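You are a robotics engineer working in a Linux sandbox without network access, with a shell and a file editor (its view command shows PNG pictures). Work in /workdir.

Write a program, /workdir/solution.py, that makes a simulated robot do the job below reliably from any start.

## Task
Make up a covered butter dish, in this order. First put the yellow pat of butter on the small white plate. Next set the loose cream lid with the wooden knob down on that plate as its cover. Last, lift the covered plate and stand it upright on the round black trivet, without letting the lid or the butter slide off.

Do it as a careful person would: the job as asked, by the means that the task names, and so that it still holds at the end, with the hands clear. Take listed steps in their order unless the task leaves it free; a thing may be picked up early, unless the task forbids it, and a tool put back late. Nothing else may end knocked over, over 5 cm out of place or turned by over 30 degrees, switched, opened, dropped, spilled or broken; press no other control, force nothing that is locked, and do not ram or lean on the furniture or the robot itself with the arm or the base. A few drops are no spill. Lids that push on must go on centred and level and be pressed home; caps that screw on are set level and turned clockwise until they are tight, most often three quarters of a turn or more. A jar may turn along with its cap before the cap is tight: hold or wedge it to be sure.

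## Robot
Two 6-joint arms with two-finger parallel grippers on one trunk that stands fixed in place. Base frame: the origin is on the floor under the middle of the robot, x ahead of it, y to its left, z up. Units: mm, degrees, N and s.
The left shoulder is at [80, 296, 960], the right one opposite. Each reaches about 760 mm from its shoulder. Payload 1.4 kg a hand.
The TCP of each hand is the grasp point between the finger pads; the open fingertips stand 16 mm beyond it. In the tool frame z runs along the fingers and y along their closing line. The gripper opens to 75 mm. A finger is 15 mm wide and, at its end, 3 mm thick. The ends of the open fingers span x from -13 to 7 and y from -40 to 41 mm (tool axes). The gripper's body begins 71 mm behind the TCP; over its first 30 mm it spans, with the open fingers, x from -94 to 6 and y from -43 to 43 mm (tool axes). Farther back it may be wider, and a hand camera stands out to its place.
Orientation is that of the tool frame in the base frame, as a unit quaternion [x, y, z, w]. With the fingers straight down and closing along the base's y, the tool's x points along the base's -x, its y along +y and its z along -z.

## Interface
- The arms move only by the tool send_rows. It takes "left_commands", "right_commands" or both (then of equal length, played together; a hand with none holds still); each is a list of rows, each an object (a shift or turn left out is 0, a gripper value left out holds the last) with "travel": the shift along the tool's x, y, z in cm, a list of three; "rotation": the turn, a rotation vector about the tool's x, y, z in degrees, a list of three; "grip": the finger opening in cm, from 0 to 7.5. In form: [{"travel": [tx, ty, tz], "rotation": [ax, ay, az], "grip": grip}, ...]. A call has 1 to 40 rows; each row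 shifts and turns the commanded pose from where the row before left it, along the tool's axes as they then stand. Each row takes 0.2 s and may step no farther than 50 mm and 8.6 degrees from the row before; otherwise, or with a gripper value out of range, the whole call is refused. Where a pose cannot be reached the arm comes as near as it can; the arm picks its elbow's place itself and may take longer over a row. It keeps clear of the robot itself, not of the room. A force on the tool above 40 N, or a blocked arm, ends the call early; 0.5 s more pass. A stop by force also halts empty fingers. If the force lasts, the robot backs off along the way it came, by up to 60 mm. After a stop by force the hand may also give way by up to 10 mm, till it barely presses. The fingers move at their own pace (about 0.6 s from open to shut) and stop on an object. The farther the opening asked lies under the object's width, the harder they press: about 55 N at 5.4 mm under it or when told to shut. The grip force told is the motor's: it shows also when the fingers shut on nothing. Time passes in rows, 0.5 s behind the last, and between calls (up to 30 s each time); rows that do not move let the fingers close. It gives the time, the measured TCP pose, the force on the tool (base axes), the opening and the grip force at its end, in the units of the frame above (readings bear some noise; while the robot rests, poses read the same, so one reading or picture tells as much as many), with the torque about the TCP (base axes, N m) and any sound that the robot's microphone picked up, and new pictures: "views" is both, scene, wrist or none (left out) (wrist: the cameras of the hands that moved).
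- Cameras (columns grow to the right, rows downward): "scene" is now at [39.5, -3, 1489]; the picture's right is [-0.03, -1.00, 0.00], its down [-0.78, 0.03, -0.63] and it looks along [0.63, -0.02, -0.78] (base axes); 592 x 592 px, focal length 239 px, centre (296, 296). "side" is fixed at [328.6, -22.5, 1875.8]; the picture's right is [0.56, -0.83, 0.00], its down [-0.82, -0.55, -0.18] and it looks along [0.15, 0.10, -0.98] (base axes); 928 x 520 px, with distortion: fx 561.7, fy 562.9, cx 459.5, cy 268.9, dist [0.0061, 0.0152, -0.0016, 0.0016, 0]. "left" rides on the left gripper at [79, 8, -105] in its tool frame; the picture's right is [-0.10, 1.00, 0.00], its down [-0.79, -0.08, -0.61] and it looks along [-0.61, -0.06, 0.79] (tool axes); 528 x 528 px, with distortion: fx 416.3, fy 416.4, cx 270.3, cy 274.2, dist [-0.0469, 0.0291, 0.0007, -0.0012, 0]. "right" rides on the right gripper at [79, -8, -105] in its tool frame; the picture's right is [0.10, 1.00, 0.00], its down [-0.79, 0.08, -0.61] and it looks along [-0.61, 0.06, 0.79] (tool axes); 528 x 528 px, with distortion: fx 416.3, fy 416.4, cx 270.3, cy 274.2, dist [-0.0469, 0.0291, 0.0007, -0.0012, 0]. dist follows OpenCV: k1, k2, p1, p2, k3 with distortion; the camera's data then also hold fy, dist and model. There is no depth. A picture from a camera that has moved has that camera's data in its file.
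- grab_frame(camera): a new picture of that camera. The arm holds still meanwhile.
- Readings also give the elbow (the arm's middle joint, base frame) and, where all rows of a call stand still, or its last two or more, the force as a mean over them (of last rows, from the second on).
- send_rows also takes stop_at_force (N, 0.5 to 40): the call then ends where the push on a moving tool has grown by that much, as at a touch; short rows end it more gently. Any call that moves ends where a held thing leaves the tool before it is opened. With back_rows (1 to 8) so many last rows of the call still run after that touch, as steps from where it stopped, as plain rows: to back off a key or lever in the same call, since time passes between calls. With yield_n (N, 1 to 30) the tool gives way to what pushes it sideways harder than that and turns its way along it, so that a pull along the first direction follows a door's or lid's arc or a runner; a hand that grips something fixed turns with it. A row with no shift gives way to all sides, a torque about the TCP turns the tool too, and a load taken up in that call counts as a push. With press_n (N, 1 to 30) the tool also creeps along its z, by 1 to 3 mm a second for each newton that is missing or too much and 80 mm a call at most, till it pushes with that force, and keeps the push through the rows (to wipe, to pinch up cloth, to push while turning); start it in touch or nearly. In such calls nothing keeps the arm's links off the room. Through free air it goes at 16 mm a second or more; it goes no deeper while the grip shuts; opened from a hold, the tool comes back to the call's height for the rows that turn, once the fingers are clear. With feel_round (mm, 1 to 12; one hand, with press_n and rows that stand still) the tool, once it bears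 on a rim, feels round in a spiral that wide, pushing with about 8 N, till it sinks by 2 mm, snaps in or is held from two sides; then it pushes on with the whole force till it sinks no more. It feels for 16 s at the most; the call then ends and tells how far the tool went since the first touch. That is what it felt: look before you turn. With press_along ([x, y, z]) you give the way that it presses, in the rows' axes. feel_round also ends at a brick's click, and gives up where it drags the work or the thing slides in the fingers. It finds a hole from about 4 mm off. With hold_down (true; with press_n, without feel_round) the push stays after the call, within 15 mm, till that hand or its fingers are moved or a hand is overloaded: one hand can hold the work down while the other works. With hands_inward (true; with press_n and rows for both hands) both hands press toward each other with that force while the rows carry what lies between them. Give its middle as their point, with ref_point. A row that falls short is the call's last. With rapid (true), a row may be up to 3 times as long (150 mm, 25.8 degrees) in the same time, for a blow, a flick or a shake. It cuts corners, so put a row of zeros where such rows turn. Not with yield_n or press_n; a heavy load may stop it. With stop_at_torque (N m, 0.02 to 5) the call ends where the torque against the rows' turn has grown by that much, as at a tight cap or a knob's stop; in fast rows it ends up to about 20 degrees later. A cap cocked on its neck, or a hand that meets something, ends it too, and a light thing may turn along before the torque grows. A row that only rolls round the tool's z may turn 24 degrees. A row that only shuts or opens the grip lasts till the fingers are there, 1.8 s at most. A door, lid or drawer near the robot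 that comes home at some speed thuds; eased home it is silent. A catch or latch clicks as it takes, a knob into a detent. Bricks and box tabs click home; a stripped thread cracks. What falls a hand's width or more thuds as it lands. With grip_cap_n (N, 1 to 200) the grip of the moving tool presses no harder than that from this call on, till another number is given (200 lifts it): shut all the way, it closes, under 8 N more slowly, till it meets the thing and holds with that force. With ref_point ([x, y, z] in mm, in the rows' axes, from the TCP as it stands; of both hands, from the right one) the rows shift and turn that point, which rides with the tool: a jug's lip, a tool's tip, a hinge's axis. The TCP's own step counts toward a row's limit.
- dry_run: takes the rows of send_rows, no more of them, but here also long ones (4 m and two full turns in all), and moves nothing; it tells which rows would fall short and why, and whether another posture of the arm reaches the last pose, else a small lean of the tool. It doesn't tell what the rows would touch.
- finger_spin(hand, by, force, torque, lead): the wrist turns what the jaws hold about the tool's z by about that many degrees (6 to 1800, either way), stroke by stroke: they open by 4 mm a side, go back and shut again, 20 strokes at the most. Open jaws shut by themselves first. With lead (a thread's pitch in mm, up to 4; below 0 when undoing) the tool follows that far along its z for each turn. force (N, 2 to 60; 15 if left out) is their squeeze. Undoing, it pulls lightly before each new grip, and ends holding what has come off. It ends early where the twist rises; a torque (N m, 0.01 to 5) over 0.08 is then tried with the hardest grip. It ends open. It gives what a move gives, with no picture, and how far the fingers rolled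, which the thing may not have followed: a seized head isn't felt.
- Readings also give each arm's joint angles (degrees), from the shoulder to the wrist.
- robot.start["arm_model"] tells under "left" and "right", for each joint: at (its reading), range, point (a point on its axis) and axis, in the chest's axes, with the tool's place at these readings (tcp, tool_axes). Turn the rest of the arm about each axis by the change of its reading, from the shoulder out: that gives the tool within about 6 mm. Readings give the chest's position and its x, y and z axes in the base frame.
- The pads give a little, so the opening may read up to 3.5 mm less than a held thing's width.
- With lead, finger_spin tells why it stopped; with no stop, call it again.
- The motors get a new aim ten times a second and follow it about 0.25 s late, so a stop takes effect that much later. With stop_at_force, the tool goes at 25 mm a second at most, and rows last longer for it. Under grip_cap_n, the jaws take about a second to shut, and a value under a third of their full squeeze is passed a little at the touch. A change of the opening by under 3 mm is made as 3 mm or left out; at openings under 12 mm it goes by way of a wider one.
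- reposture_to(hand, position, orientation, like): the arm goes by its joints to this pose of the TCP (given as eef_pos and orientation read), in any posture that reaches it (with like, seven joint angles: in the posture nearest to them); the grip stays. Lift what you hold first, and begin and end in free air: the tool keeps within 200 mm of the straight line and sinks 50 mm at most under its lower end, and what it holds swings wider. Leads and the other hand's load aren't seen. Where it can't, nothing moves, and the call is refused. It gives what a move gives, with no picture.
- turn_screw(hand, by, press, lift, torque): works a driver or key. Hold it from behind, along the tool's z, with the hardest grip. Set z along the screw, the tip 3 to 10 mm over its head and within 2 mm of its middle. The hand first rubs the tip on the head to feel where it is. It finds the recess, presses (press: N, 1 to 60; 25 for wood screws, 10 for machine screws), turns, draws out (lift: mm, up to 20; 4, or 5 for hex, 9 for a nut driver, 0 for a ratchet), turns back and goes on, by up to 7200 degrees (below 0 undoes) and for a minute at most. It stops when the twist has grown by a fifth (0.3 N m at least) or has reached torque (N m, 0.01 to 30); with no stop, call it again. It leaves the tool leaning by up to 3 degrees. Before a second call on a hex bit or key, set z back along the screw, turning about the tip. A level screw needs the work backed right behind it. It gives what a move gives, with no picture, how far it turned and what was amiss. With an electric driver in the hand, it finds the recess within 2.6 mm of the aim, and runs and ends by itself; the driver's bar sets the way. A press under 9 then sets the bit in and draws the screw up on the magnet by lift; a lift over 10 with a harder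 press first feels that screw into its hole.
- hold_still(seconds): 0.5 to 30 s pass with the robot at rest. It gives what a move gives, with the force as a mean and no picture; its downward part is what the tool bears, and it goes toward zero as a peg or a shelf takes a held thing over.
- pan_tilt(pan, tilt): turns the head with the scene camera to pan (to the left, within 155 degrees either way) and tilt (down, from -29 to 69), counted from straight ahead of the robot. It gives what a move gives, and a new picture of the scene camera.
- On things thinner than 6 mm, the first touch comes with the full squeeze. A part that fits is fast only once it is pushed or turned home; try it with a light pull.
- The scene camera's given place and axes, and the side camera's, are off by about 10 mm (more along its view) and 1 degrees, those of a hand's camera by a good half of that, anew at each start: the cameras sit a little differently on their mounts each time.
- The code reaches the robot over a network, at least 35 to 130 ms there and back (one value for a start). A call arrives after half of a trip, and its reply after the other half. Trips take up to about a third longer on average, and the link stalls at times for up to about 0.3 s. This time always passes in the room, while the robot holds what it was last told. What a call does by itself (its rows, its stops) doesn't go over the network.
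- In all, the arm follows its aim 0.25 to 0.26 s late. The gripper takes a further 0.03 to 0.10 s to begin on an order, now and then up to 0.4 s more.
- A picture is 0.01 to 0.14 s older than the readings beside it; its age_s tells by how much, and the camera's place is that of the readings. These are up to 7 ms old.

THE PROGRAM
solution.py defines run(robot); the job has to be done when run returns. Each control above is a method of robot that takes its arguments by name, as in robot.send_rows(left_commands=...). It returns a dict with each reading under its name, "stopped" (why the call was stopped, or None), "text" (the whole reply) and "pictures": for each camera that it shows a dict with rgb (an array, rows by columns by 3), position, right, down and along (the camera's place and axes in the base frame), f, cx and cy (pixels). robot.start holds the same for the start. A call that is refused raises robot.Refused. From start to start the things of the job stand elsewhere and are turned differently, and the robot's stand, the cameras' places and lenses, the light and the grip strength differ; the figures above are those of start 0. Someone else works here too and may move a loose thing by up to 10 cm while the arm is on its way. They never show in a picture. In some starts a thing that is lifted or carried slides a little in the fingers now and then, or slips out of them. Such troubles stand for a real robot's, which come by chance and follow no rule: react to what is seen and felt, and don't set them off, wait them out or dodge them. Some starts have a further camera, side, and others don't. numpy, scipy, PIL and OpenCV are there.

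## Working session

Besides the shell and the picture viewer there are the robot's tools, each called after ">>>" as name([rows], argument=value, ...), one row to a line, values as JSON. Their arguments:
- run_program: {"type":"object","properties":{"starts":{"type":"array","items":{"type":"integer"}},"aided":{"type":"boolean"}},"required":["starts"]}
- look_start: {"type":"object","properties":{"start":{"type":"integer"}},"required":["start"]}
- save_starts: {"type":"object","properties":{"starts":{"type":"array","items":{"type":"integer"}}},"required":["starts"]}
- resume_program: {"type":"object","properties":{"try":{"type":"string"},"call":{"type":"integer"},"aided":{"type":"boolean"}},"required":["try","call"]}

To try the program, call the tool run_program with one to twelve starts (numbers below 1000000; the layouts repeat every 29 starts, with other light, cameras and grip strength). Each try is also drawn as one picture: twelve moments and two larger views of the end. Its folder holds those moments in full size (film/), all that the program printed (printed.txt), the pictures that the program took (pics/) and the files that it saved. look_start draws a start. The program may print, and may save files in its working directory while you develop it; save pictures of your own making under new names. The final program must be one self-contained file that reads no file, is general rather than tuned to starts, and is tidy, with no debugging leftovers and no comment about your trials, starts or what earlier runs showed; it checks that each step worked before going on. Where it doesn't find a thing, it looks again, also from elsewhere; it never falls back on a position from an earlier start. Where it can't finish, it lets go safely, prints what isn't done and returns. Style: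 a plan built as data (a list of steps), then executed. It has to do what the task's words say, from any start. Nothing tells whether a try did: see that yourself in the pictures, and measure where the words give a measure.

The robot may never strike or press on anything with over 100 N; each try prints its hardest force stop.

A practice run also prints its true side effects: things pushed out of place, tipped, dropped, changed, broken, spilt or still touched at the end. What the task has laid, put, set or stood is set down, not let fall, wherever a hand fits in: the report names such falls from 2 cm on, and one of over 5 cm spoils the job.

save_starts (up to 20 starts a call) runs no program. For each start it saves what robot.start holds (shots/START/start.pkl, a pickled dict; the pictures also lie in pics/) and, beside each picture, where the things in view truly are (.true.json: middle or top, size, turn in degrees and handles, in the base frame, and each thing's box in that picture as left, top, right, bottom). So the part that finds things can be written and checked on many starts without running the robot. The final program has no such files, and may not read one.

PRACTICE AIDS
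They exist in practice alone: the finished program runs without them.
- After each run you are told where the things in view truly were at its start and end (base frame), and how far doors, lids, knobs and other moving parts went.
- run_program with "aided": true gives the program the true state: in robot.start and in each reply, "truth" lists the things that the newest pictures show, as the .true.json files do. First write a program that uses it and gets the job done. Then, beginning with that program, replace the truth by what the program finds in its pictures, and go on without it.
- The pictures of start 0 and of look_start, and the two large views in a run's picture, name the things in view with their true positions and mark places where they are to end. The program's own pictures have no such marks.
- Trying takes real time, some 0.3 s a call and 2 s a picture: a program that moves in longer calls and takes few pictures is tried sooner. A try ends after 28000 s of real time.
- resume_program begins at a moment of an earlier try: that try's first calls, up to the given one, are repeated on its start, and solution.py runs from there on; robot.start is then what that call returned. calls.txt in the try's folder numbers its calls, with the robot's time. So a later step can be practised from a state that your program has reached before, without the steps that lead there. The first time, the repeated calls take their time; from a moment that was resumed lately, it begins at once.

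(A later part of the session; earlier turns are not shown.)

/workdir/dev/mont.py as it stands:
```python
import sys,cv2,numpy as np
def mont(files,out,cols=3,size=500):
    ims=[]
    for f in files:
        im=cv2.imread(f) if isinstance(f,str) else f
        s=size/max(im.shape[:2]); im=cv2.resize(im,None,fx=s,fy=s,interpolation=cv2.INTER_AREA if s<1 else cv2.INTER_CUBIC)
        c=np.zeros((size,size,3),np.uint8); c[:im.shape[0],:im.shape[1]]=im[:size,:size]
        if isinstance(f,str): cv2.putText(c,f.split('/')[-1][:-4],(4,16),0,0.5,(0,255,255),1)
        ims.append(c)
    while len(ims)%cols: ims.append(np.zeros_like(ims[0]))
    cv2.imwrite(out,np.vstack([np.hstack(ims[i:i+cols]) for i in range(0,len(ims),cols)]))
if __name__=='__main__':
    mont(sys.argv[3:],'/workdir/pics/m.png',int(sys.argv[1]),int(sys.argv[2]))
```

```bash
cd /workdir/runs/003_start0; ls pics/*.png | xargs -n1 basename | tr '\n' ' '; head -12 printed.txt | cut -c1-200; cd pics; python3 ../../../dev/mont.py 4 400 $(ls *_left.png *_right.png | sort | tail -n +3 | head -16)
```

```text
000_left.png 000_right.png 000_scene.png 000_side.png 006_right.png 008_right.png 009_right.png 010_right.png 011_right.png 013_right.png 014_right.png 015_right.png 016_right.png 019_left.png 020_left.png 021_left.png 022_left.png 024_left.png 027_left.png 027_scene.png 029_left.png 032_left.png 033_side.png 1 up left cmd [ 298.  244. 1010.] err [-2.7  0.  -3. ] rot [ 0.2  0.6 -0.1] F [-2.9, 1.0, -3.4] T [-0.01, -0.06, -0.06] open 75.0 0.0 q [11.  4. 95. 82. 90. 11.] t 1.6 None []
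2 park left cmd [ 237.  460. 1030.] err [-0.6 -3.7  0.8] rot [-0.1  0.   0.3] F [-2.8, -4.0, -2.6] T [0.0, 0.11, 0.1] open 75.0 0.1 q [-42.  -6.  98.  78.  90.  -1.] t 3.8 None []
3 up right cmd [ 296. -247. 1010.] err [-0.5  0.  -2.1] rot [ 0.   0.3 -0. ] F [-3.3, -0.8, -2.9] T [0.0, -0.07, -0.06] open 75.0 0.1 q [11.  4. 94. 83. 90. 11.] t 5.3 None []
4 park right cmd [ 237. -460. 1030.] err [-2.3  2.   1.2] rot [-0.1  0.2 -0.1] F [-0.7, 2.2, -0.3] T [-0.02, 0.1, -0.09] open 75.0 0.0 q [-42.  -6.  98.  79.  90.  -2.] t 7.5 None []
joint path [12.94 53.12 15.   88.   90.    0.  ] 124.77758100192216
5 butter right cmd [ 451. -210. 1021.] err [90.4 18.4 13.3] rot [  5.8 -24.2   0.4] F [3.5, 1.1, 0.5] T [-0.01, 0.12, 0.0] open 75.0 0.0 q [13. 51. 18. 86. 90. -1.] t 11.1 None []
joint path [12.94 64.16 15.   88.   90.    0.  ] 66.5532942098514
6 butter right cmd [ 509. -197. 1021.] err [ 36.2   6.7 -85.2] rot [ 0.7 -2.9 -0.1] F [-5.0, -1.1, 0.2] T [0.04, -0.08, 0.07] open 75.0 0.0 q [13. 63. 17. 87. 90.  0.] t 12.3 None []
7 butter right cmd [ 538. -190.  981.] err [ 2.8  0.  -8.1] rot [-0.4  1.2 -0.1] F [12.5, 1.9, 4.7] T [0.02, 0.05, 0.09] open 75.0 0.1 q [13. 49. 36. 76. 90.  0.] t 13.4 None []
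joint path [38.01 49.82 15.   88.   90.    0.  ] 139.4734478805859
8 plate right cmd [ 367.  -60. 1030.] err [78.9 64.5 18.6] rot [ 16.4 -21.    0.4] F [4.7, 2.8, -0.3] T [0.0, 0.04, 0.09] open 75.0 0.1 q [38. 49. 18. 86. 90. -0.] t 15.6 None []
joint path [38.01 46.46 27.74 88.   90.    0.  ] 42.910139558227705
```

View /workdir/pics/m.png

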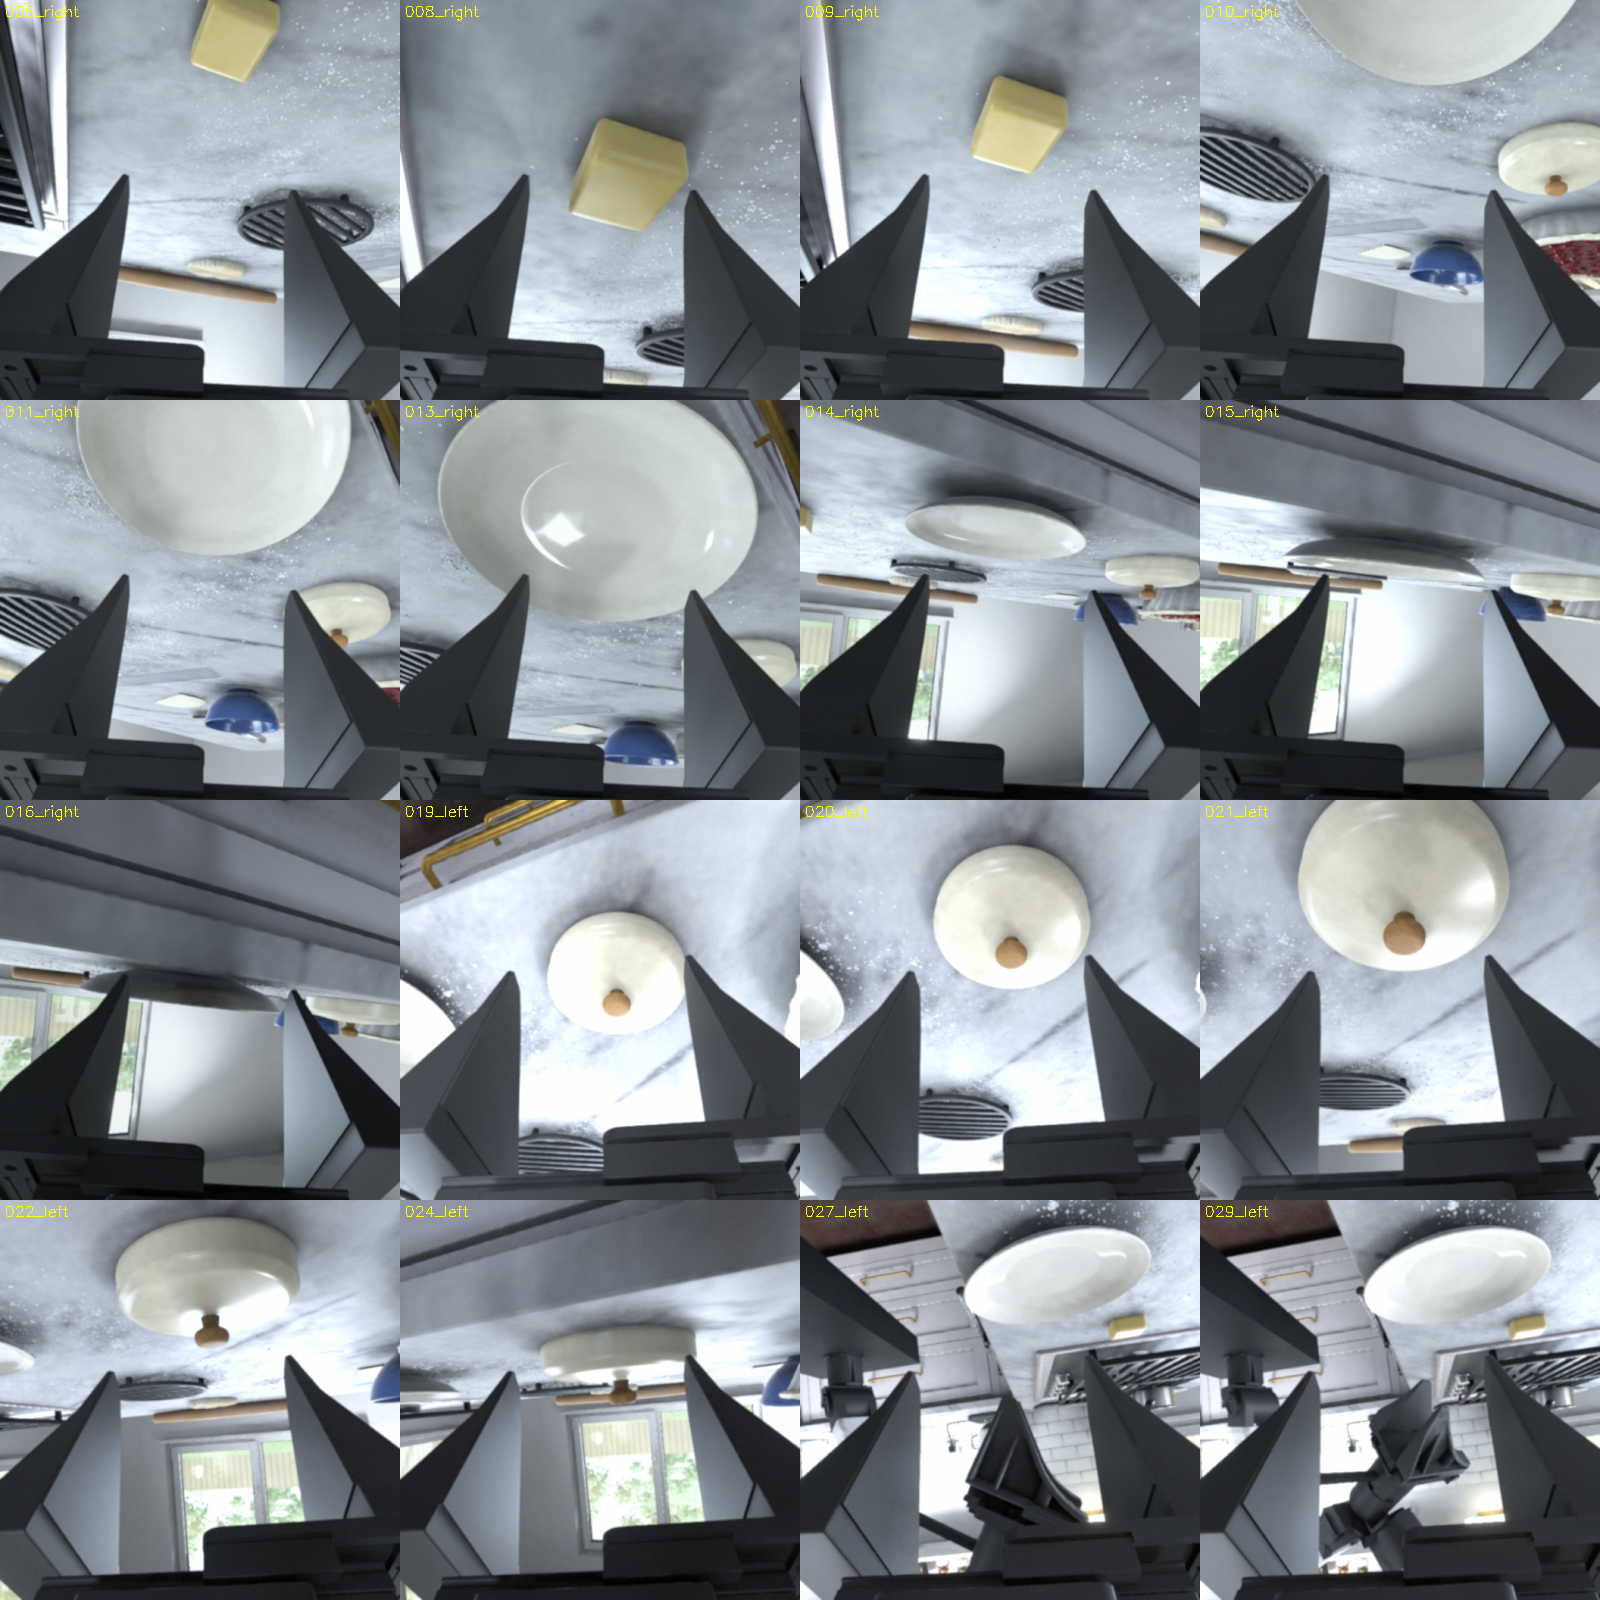

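```bash
cd /workdir/runs/003_start0/pics; python3 - <<'E'
import cv2,numpy as np
def crop(f,x0,y0,x1,y1,s,g=1):
    im=cv2.imread(f)[y0:y1,x0:x1][::-1,::-1]
    im=(255*(im/255.)**g).astype(np.uint8)
    return cv2.resize(im,None,fx=s,fy=s,interpolation=cv2.INTER_CUBIC)
a=crop('015_right.png',90,160,410,260,4,0.7)
b=crop('016_right.png',80,200,400,290,4,0.7)
c=crop('024_left.png',130,150,450,290,4)
d=np.hstack([crop('027_left.png',190,250,403,450,3,0.5),crop('029_left.png',160,220,373,420,3,0.5)])
d=cv2.resize(d,(1280,600))
cv2.imwrite('/workdir/pics/a.png',np.vstack([a,b,c,d]))
E
```

```text
(no output)
```

View /workdir/pics/a.png

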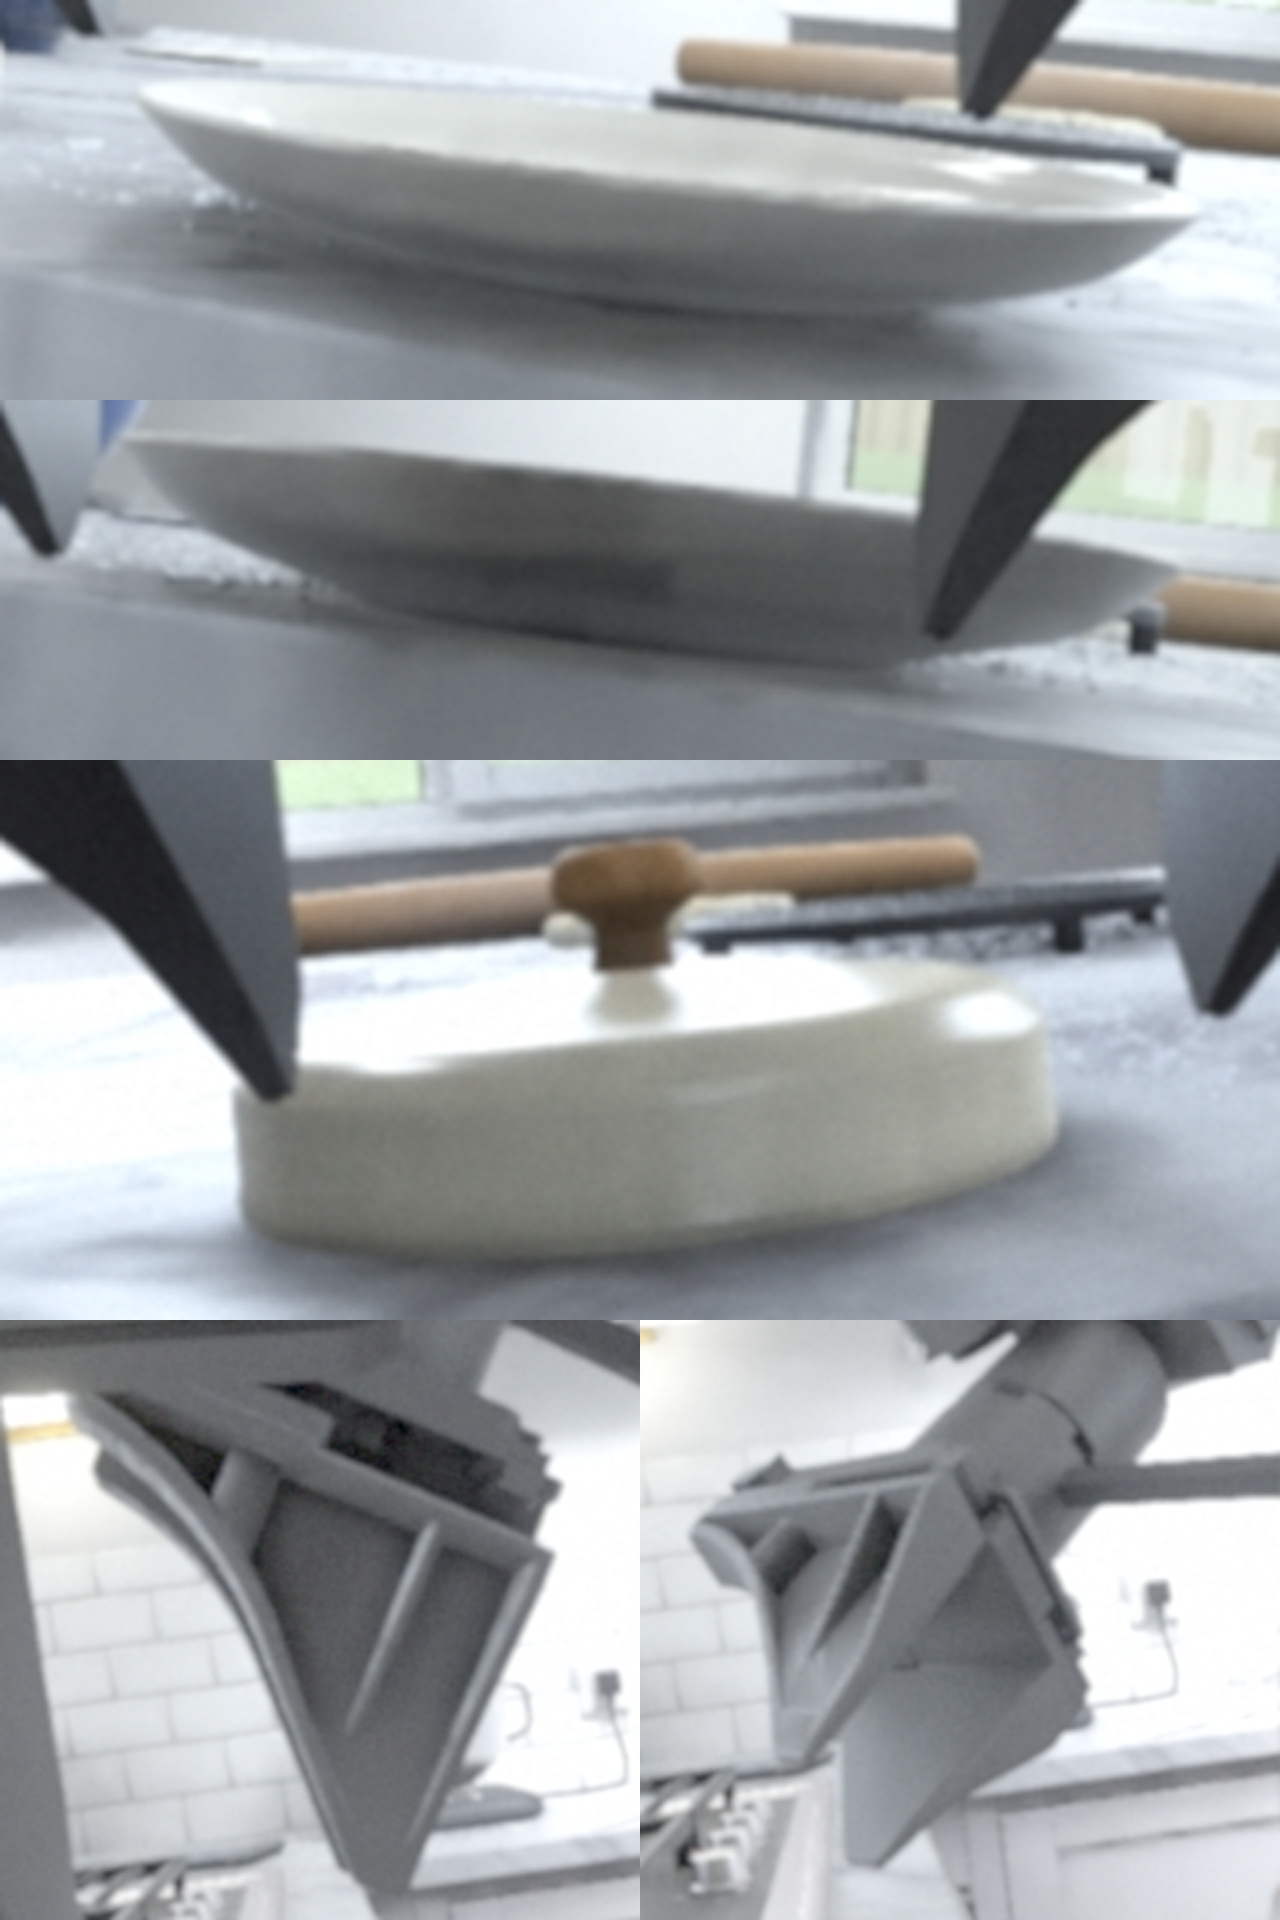

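```bash
cd /workdir/dev; cat > kin.py <<'E'
import pickle, time
import numpy as np, cv2
from scipy.spatial.transform import Rotation as Rot
from scipy.optimize import least_squares
from scipy import ndimage as ndi
np.set_printoptions(precision=2, suppress=True, linewidth=160)
UP=np.array([0.,0,1])
DOWN=np.diag([-1.,1,-1])
def rv(v): return cv2.Rodrigues(np.radians(np.asarray(v,float)))[0]
def rvec(R): return Rot.from_matrix(R).as_rotvec(degrees=True)
def orient(yaw,tilt,roll=0):
    return rv([0,0,yaw])@rv([0,-tilt,0])@DOWN@rv([0,0,roll])
def wrap(a): return (a+180)%360-180
def heading(v): return np.degrees(np.arctan2(v[1],v[0]))
def flat(a): return np.array([np.cos(np.radians(a)),np.sin(np.radians(a)),0])
class Kin:
    def __init__(s,start,side):
        m=start['arm_model'][side]; keep=[0,1,3,4,5,6]
        C=np.array(start['chest axes']).T; o=np.array(start['chest position'])
        s.at=np.array(m['at'])[keep]; s.lim=np.array(m['range'])[keep]
        s.pt=np.array(m['point'])[keep]@C.T+o; s.ax=np.array(m['axis'])[keep]@C.T
        s.ax/=np.linalg.norm(s.ax,axis=1)[:,None]
        s.tcp=C@np.array(m['tcp'])+o; s.R=Rot.from_matrix(C@np.array(m['tool_axes']).T).as_matrix()
        k=np.linalg.lstsq(np.c_[s.ax[4],-s.ax[5]],s.pt[5]-s.pt[4],rcond=None)[0]
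        W=s.pt[5]+k[1]*s.ax[5]
        s.wrist=s.R.T@(W-s.tcp)
        s.base=s.pt[0]*[1,1,0]
        s.shoulder=np.array([np.linalg.norm((s.pt[1]-s.base)[:2]),s.pt[1][2]])
        s.links=[np.linalg.norm(s.pt[2]-s.pt[1]),np.linalg.norm(s.pt[3]-s.pt[2]),np.linalg.norm(W-s.pt[3])]
        u=flat(heading(W-s.base)); n=np.cross(UP,u)
        s.sign=np.sign([s.ax[0]@UP,s.ax[1]@n,s.ax[2]@n,s.ax[3]@n,s.ax[4]@np.cross(s.R[:,2],n),s.ax[5]@s.R[:,2]])
        s.zero=s.at-s.sign*s.angles(s.tcp,s.R)[0]
    def angles(s,p,R):
        W=p+R@s.wrist-s.base; az=heading(W); u=flat(az); n=np.cross(UP,u); z=R[:,2]
        pitch=np.arctan2(z@u,z[2])
        r,h=np.array([W@u,W[2]])-s.shoulder-s.links[2]*np.array([np.sin(pitch),np.cos(pitch)])
        a,b=s.links[:2]; d=np.hypot(r,h)
        elbow=np.arccos(np.clip((d*d-a*a-b*b)/(2*a*b),-1,1))
        upper=np.arctan2(r,h)-np.arctan2(b*np.sin(elbow),a+b*np.cos(elbow))
        e=np.cos(pitch)*u-np.sin(pitch)*UP
        roll=np.arctan2(-e@R[:,1],e@R[:,0])
        return np.r_[az,wrap(np.degrees([upper,elbow,pitch-upper-elbow,np.arcsin(z@n),roll]))],a+b-d
    def ik(s,p,R):
        g,spare=s.angles(p,R)
        q=s.zero+s.sign*g
        return q,min(spare,np.min(q-s.lim[:,0]),np.min(s.lim[:,1]-q))
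    def fk(s,q,jac=False):
        R=np.eye(3);t=np.zeros(3);P=[];A=[]
        for a,p,d in zip(s.ax,s.pt,q-s.at):
            P.append(R@p+t);A.append(R@a)
            Q=rv(a*d)
            t=t+R@(p-Q@p);R=R@Q
        p=R@s.tcp+t
        if jac: return p,R@s.R,np.array(A),np.array(P)
        return p,R@s.R
E
cat > t1.py <<'E'
from kin import *
L=pickle.load(open('../runs/003_start0/log.pkl','rb'))
K={h:Kin(L['start'],h) for h in ('left','right')}
for h in K: print(K[h].sign,K[h].zero,K[h].links,K[h].wrist,K[h].shoulder)
for tag,r in L['log'][::2]:
    if 'left_eef_pos' not in r: continue
    for h in ('right','left'):
        p=np.array(r[h+'_eef_pos']);R=Rot.from_quat(r[h+'_orientation']).as_matrix();q=np.array(r[h+'_joint angles'])[[0,1,3,4,5,6]]
        qq,m=K[h].ik(p,R); pp,RR=K[h].fk(q)
        print(h,qq-q,round(m,1),pp-p,rvec(RR@R.T))
k=K['right']
for tilt in (0,10,20,30,35,40,45,50):
    out=[]
    for z in (921,950,980,1020,1060):
        rs=[r for r in range(200,800,5) if k.ik(k.base+[r,0,z],orient(0,tilt))[1]>2]
        out.append((min(rs),max(rs)) if rs else None)
    print(tilt,out)
for tilt in (50,55,60,65):
  for roll in (90,-90):
    out=[]
    for z in (928,946,960,980):
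        rs=[r for r in range(200,800,5) if k.ik(k.base+[r,0,z],orient(0,tilt,roll))[1]>2]
        out.append((min(rs),max(rs)) if rs else None)
    print(tilt,roll,out)
E
python3 t1.py | awk 'NR<=12 || NR>26'
```

```text
[-1.  1.  1.  1.  1. -1.] [ -0.01  -0.02  13.78 -13.76  90.    -0.01] [np.float64(263.9665698530781), np.float64(252.23508875650109), np.float64(74.0158196802688)] [ -44.06   -0.04 -166.24] [ 19.96 960.1 ]
[ 1.  1.  1.  1. -1.  1.] [  0.01   0.01  13.77 -13.77  90.     0.  ] [np.float64(263.98956418767773), np.float64(252.29843439863038), np.float64(73.95509686881091)] [ -44.04    0.01 -166.32] [ 19.96 960.1 ]
right [-0.05  0.01 -0.    0.03  0.03  0.06] 33.9 [0.07 0.26 0.01] [ 0.04 -0.03  0.11]
left [ 0.03 -0.05  0.05 -0.06  0.14  0.01] 5.9 [-0.1  -0.27  0.06] [-0.12  0.09  0.02]
right [-0.07 -0.02  0.05 -0.06 -0.04  0.04] 5.4 [-0.08  0.14  0.14] [-0.04  0.02  0.11]
left [ 0.07  0.03 -0.03  0.04  0.06  0.08] 9.5 [-0.09  0.14  0.01] [-0.   -0.06 -0.03]
right [-0.01 -0.48  0.98 -0.58 -0.02 -0.02] 0.6 [-0.2   0.06 -0.01] [-0.03  0.08 -0.01]
left [ 0.05  0.05 -0.04  0.03  0.06  0.07] 9.5 [-0.09  0.04  0.01] [-0.   -0.06 -0.03]
right [-0.08  0.08 -0.09  0.06 -0.13 -0.02] 9.9 [-0.09  0.33  0.25] [-0.1  -0.08  0.02]
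left [ 0.08  0.05 -0.04  0.03  0.06  0.1 ] 9.5 [-0.19  0.14  0.01] [-0.   -0.06 -0.03]
right [ 0.02  0.02 -0.05  0.07 -0.01 -0.09] 0.6 [0.19 0.01 0.  ] [ 0.04 -0.02 -0.11]
left [ 0.08  0.05 -0.04  0.03  0.06  0.1 ] 9.5 [-0.19  0.14  0.01] [-0.   -0.06 -0.03]
right [ 0.09 -0.05  0.04 -0.05  0.09  0.03] 0.6 [ 0.27 -0.21 -0.19] [-0.01  0.07 -0.  ]
left [-0.03 -0.12  0.14 -0.06  0.01  0.06] 19.1 [ 0.35 -0.29 -0.  ] [-0.   -0.01 -0.07]
0 [(200, 435), (200, 410), (200, 370), (200, 280), None]
10 [(200, 485), (200, 470), (200, 445), (200, 400), (205, 305)]
20 [(200, 530), (200, 520), (200, 500), (200, 475), (200, 430)]
30 [(200, 575), (200, 565), (200, 550), (200, 525), (200, 495)]
35 [(200, 600), (200, 590), (200, 575), (200, 550), (200, 520)]
40 [(200, 620), (200, 610), (200, 595), (200, 575), (200, 545)]
45 [(200, 645), (200, 635), (200, 620), (200, 600), (200, 575)]
50 [(200, 665), (200, 655), (200, 645), (200, 625), (200, 600)]
50 90 [(200, 700), (200, 695), (200, 690), (200, 685)]
50 -90 [(200, 700), (200, 695), (200, 690), (200, 685)]
55 90 [(200, 715), (200, 710), (200, 710), (200, 700)]
55 -90 [(200, 715), (200, 710), (200, 710), (200, 700)]
60 90 [(200, 730), (200, 725), (200, 725), (200, 720)]
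60 -90 [(200, 730), (200, 725), (200, 725), (200, 720)]
65 90 [(295, 745), (200, 740), (200, 740), (200, 735)]
65 -90 [(295, 745), (200, 740), (200, 740), (200, 735)]
```

```bash
cd /workdir/dev; cat > bot.py <<'E'
class Bot:
    def __init__(s,robot):
        s.r=robot; s.last=robot.start; s.log=[]
        s.kin={h:Kin(robot.start,h) for h in ('left','right')}
    def pose(s,h,rep=None):
        rep=rep or s.last
        return np.array(rep[h+'_eef_pos'],float),Rot.from_quat(rep[h+'_orientation']).as_matrix()
    def q(s,h): return np.array(s.last[h+'_joint angles'])[[0,1,3,4,5,6]]
    def az(s,h,p): return heading(p-s.kin[h].base)
    def ok(s,h,p,R,m=2): return s.kin[h].ik(np.array(p,float),R)[1]>m
    def path(s,h,p,R,step,ang,n=None):
        k=s.kin[h]; p0,R0=s.pose(h)
        assert k.ik(p,R)[1]>0,('unreachable',p)
        a=wrap(s.az(h,p)-s.az(h,p0)); Z=rv([0,0,-a])
        d=Z@(p-k.base)-(p0-k.base); w=rvec(R0.T@Z@R)
        q0,q1=k.ik(p0,R0)[0],k.ik(p,R)[0]
        ways=[lambda t:(k.base+rv([0,0,a*t])@(p0-k.base+d*t),rv([0,0,a*t])@R0@rv(w*t)),lambda t:k.fk(q0+(q1-q0)*t)]
        for f in ways:
            m=n or 1
            while True:
                P=[f(i/m) for i in range(m+1)]
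                if all(np.linalg.norm(x[0]-y[0])<step and np.linalg.norm(rvec(x[1].T@y[1]))<ang for x,y in zip(P,P[1:])): break
                m+=1
            if all(k.ik(*x)[1]>0 for x in P[1:]): return P
        print('path trouble'); return P
    def note(s,tag,rep):
        if 'left_eef_pos' in rep: s.last=rep
        s.log.append((tag,dict(rep)))
        return rep
    def go(s,h,p=None,R=None,grip=None,tag='',step=35,ang=7,n=None,wait=0,**kw):
        if p is None: 
            rows=[{}]; p,R=s.pose(h)
        else:
            p=np.array(p,float); R=s.pose(h)[1] if R is None else R
            P=s.path(h,p,R,step,ang,n)
            rows=[{'travel':(a[1].T@(b[0]-a[0])/10).tolist(),'rotation':rvec(a[1].T@b[1]).tolist()} for a,b in zip(P,P[1:])]
        rows+=[{} for _ in range(wait)]
        if grip is not None: rows[0]['grip']=grip/10
        while len(rows)>40:
            s.note(tag,s.r.send_rows(**{h+'_commands':rows[:40]})); rows=rows[40:]
        rep=s.r.send_rows(**{h+'_commands':rows},**kw)
        s.note(tag,rep)
        pm,Rm=s.pose(h)
        print(len(s.log),tag,h,'cmd',p.round(),'err',(pm-p).round(1),'rot',rvec(Rm@R.T).round(1),'F',rep[h+'_ft_force'],'T',rep[h+'_wrist_torque'],'open',rep[h+'_opening'],rep[h+'_gripper_force'],'t',rep['time_s'],rep['stopped'],[v for k,v in rep.items() if 'reach' in k])
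        return rep
    def snap(s,cam,tag=''):
        return s.note(tag,s.r.grab_frame(camera=cam))
    def save(s):
        pickle.dump({'start':s.r.start,'log':s.log},open('log.pkl','wb'))
    def park(s,h):
        sg=1 if h=='left' else -1
        p,R=s.pose(h)
        if p[2]<1000: s.go(h,[p[0],p[1],1005],R,tag='up')
        s.go(h,[237,sg*460,1030],orient(sg*40,15),tag='park')
def truth(rep):
    t=rep['truth']
    if isinstance(t,dict): t=t.get('things',t)
    return {x['name']:x for x in t}
E
cat > e3.py <<'E'
def run(robot):
    b=Bot(robot)
    try:
        for h in ('left','right'): b.park(h)
        T=truth(b.note('survey',robot.pan_tilt(pan=0,tilt=48)))
        B=np.array(T['butter pat']['centre']);P=np.array(T['side plate']['centre']);L=np.array(T['lid']['handles'][0])
        V=np.array(T['trivet'].get('top') or T['trivet']['centre'])
        for h in ('right','left'):
            for name,X in (('butter',B),('lid',L),('plate',P+[0,0,10])):
                yaw=b.az(h,X)
                ts=[t for t in range(20,46,5) if b.ok(h,X+[0,0,10],orient(yaw,t)) and b.ok(h,X-140*orient(yaw,t)[:,2],orient(yaw,t))]
                if not ts: continue
                R=orient(yaw,ts[0])
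                for d in (140,60):
                    b.go(h,X-d*R[:,2],R,tag=name,views='wrist')
                b.go(h,X-120*R[:,2],R,tag='back')
            yaw=b.az(h,P); roll=90 if h=='right' else -90
            X=P+[0,0,10]-70*flat(yaw); R=orient(yaw,57,roll)
            if b.ok(h,X,R):
                b.go(h,X-60*R[:,2]+[0,0,70],orient(yaw,45,roll),tag='rim',views='wrist',grip=30)
                b.go(h,X-50*R[:,2]+[0,0,15],R,tag='rim',views='wrist')
                b.go(h,X-50*R[:,2]+[0,0,65],R,tag='back')
            yaw=b.az(h,V); X=V+[0,0,20]-70*flat(yaw); R=orient(yaw,57,roll)
            if b.ok(h,X,R):
                b.go(h,X-90*R[:,2]+[0,0,30],R,tag='trivet',views='both')
            b.go(h,b.pose(h)[0]+[0,0,20]-20*flat(b.az(h,b.pose(h)[0])),tag='back',grip=75)
            b.park(h)
        b.note('survey',robot.pan_tilt(pan=0,tilt=60))
    finally:
        b.save()
E
cat kin.py bot.py e3.py > ../solution.py
```

```text
(no output)
```

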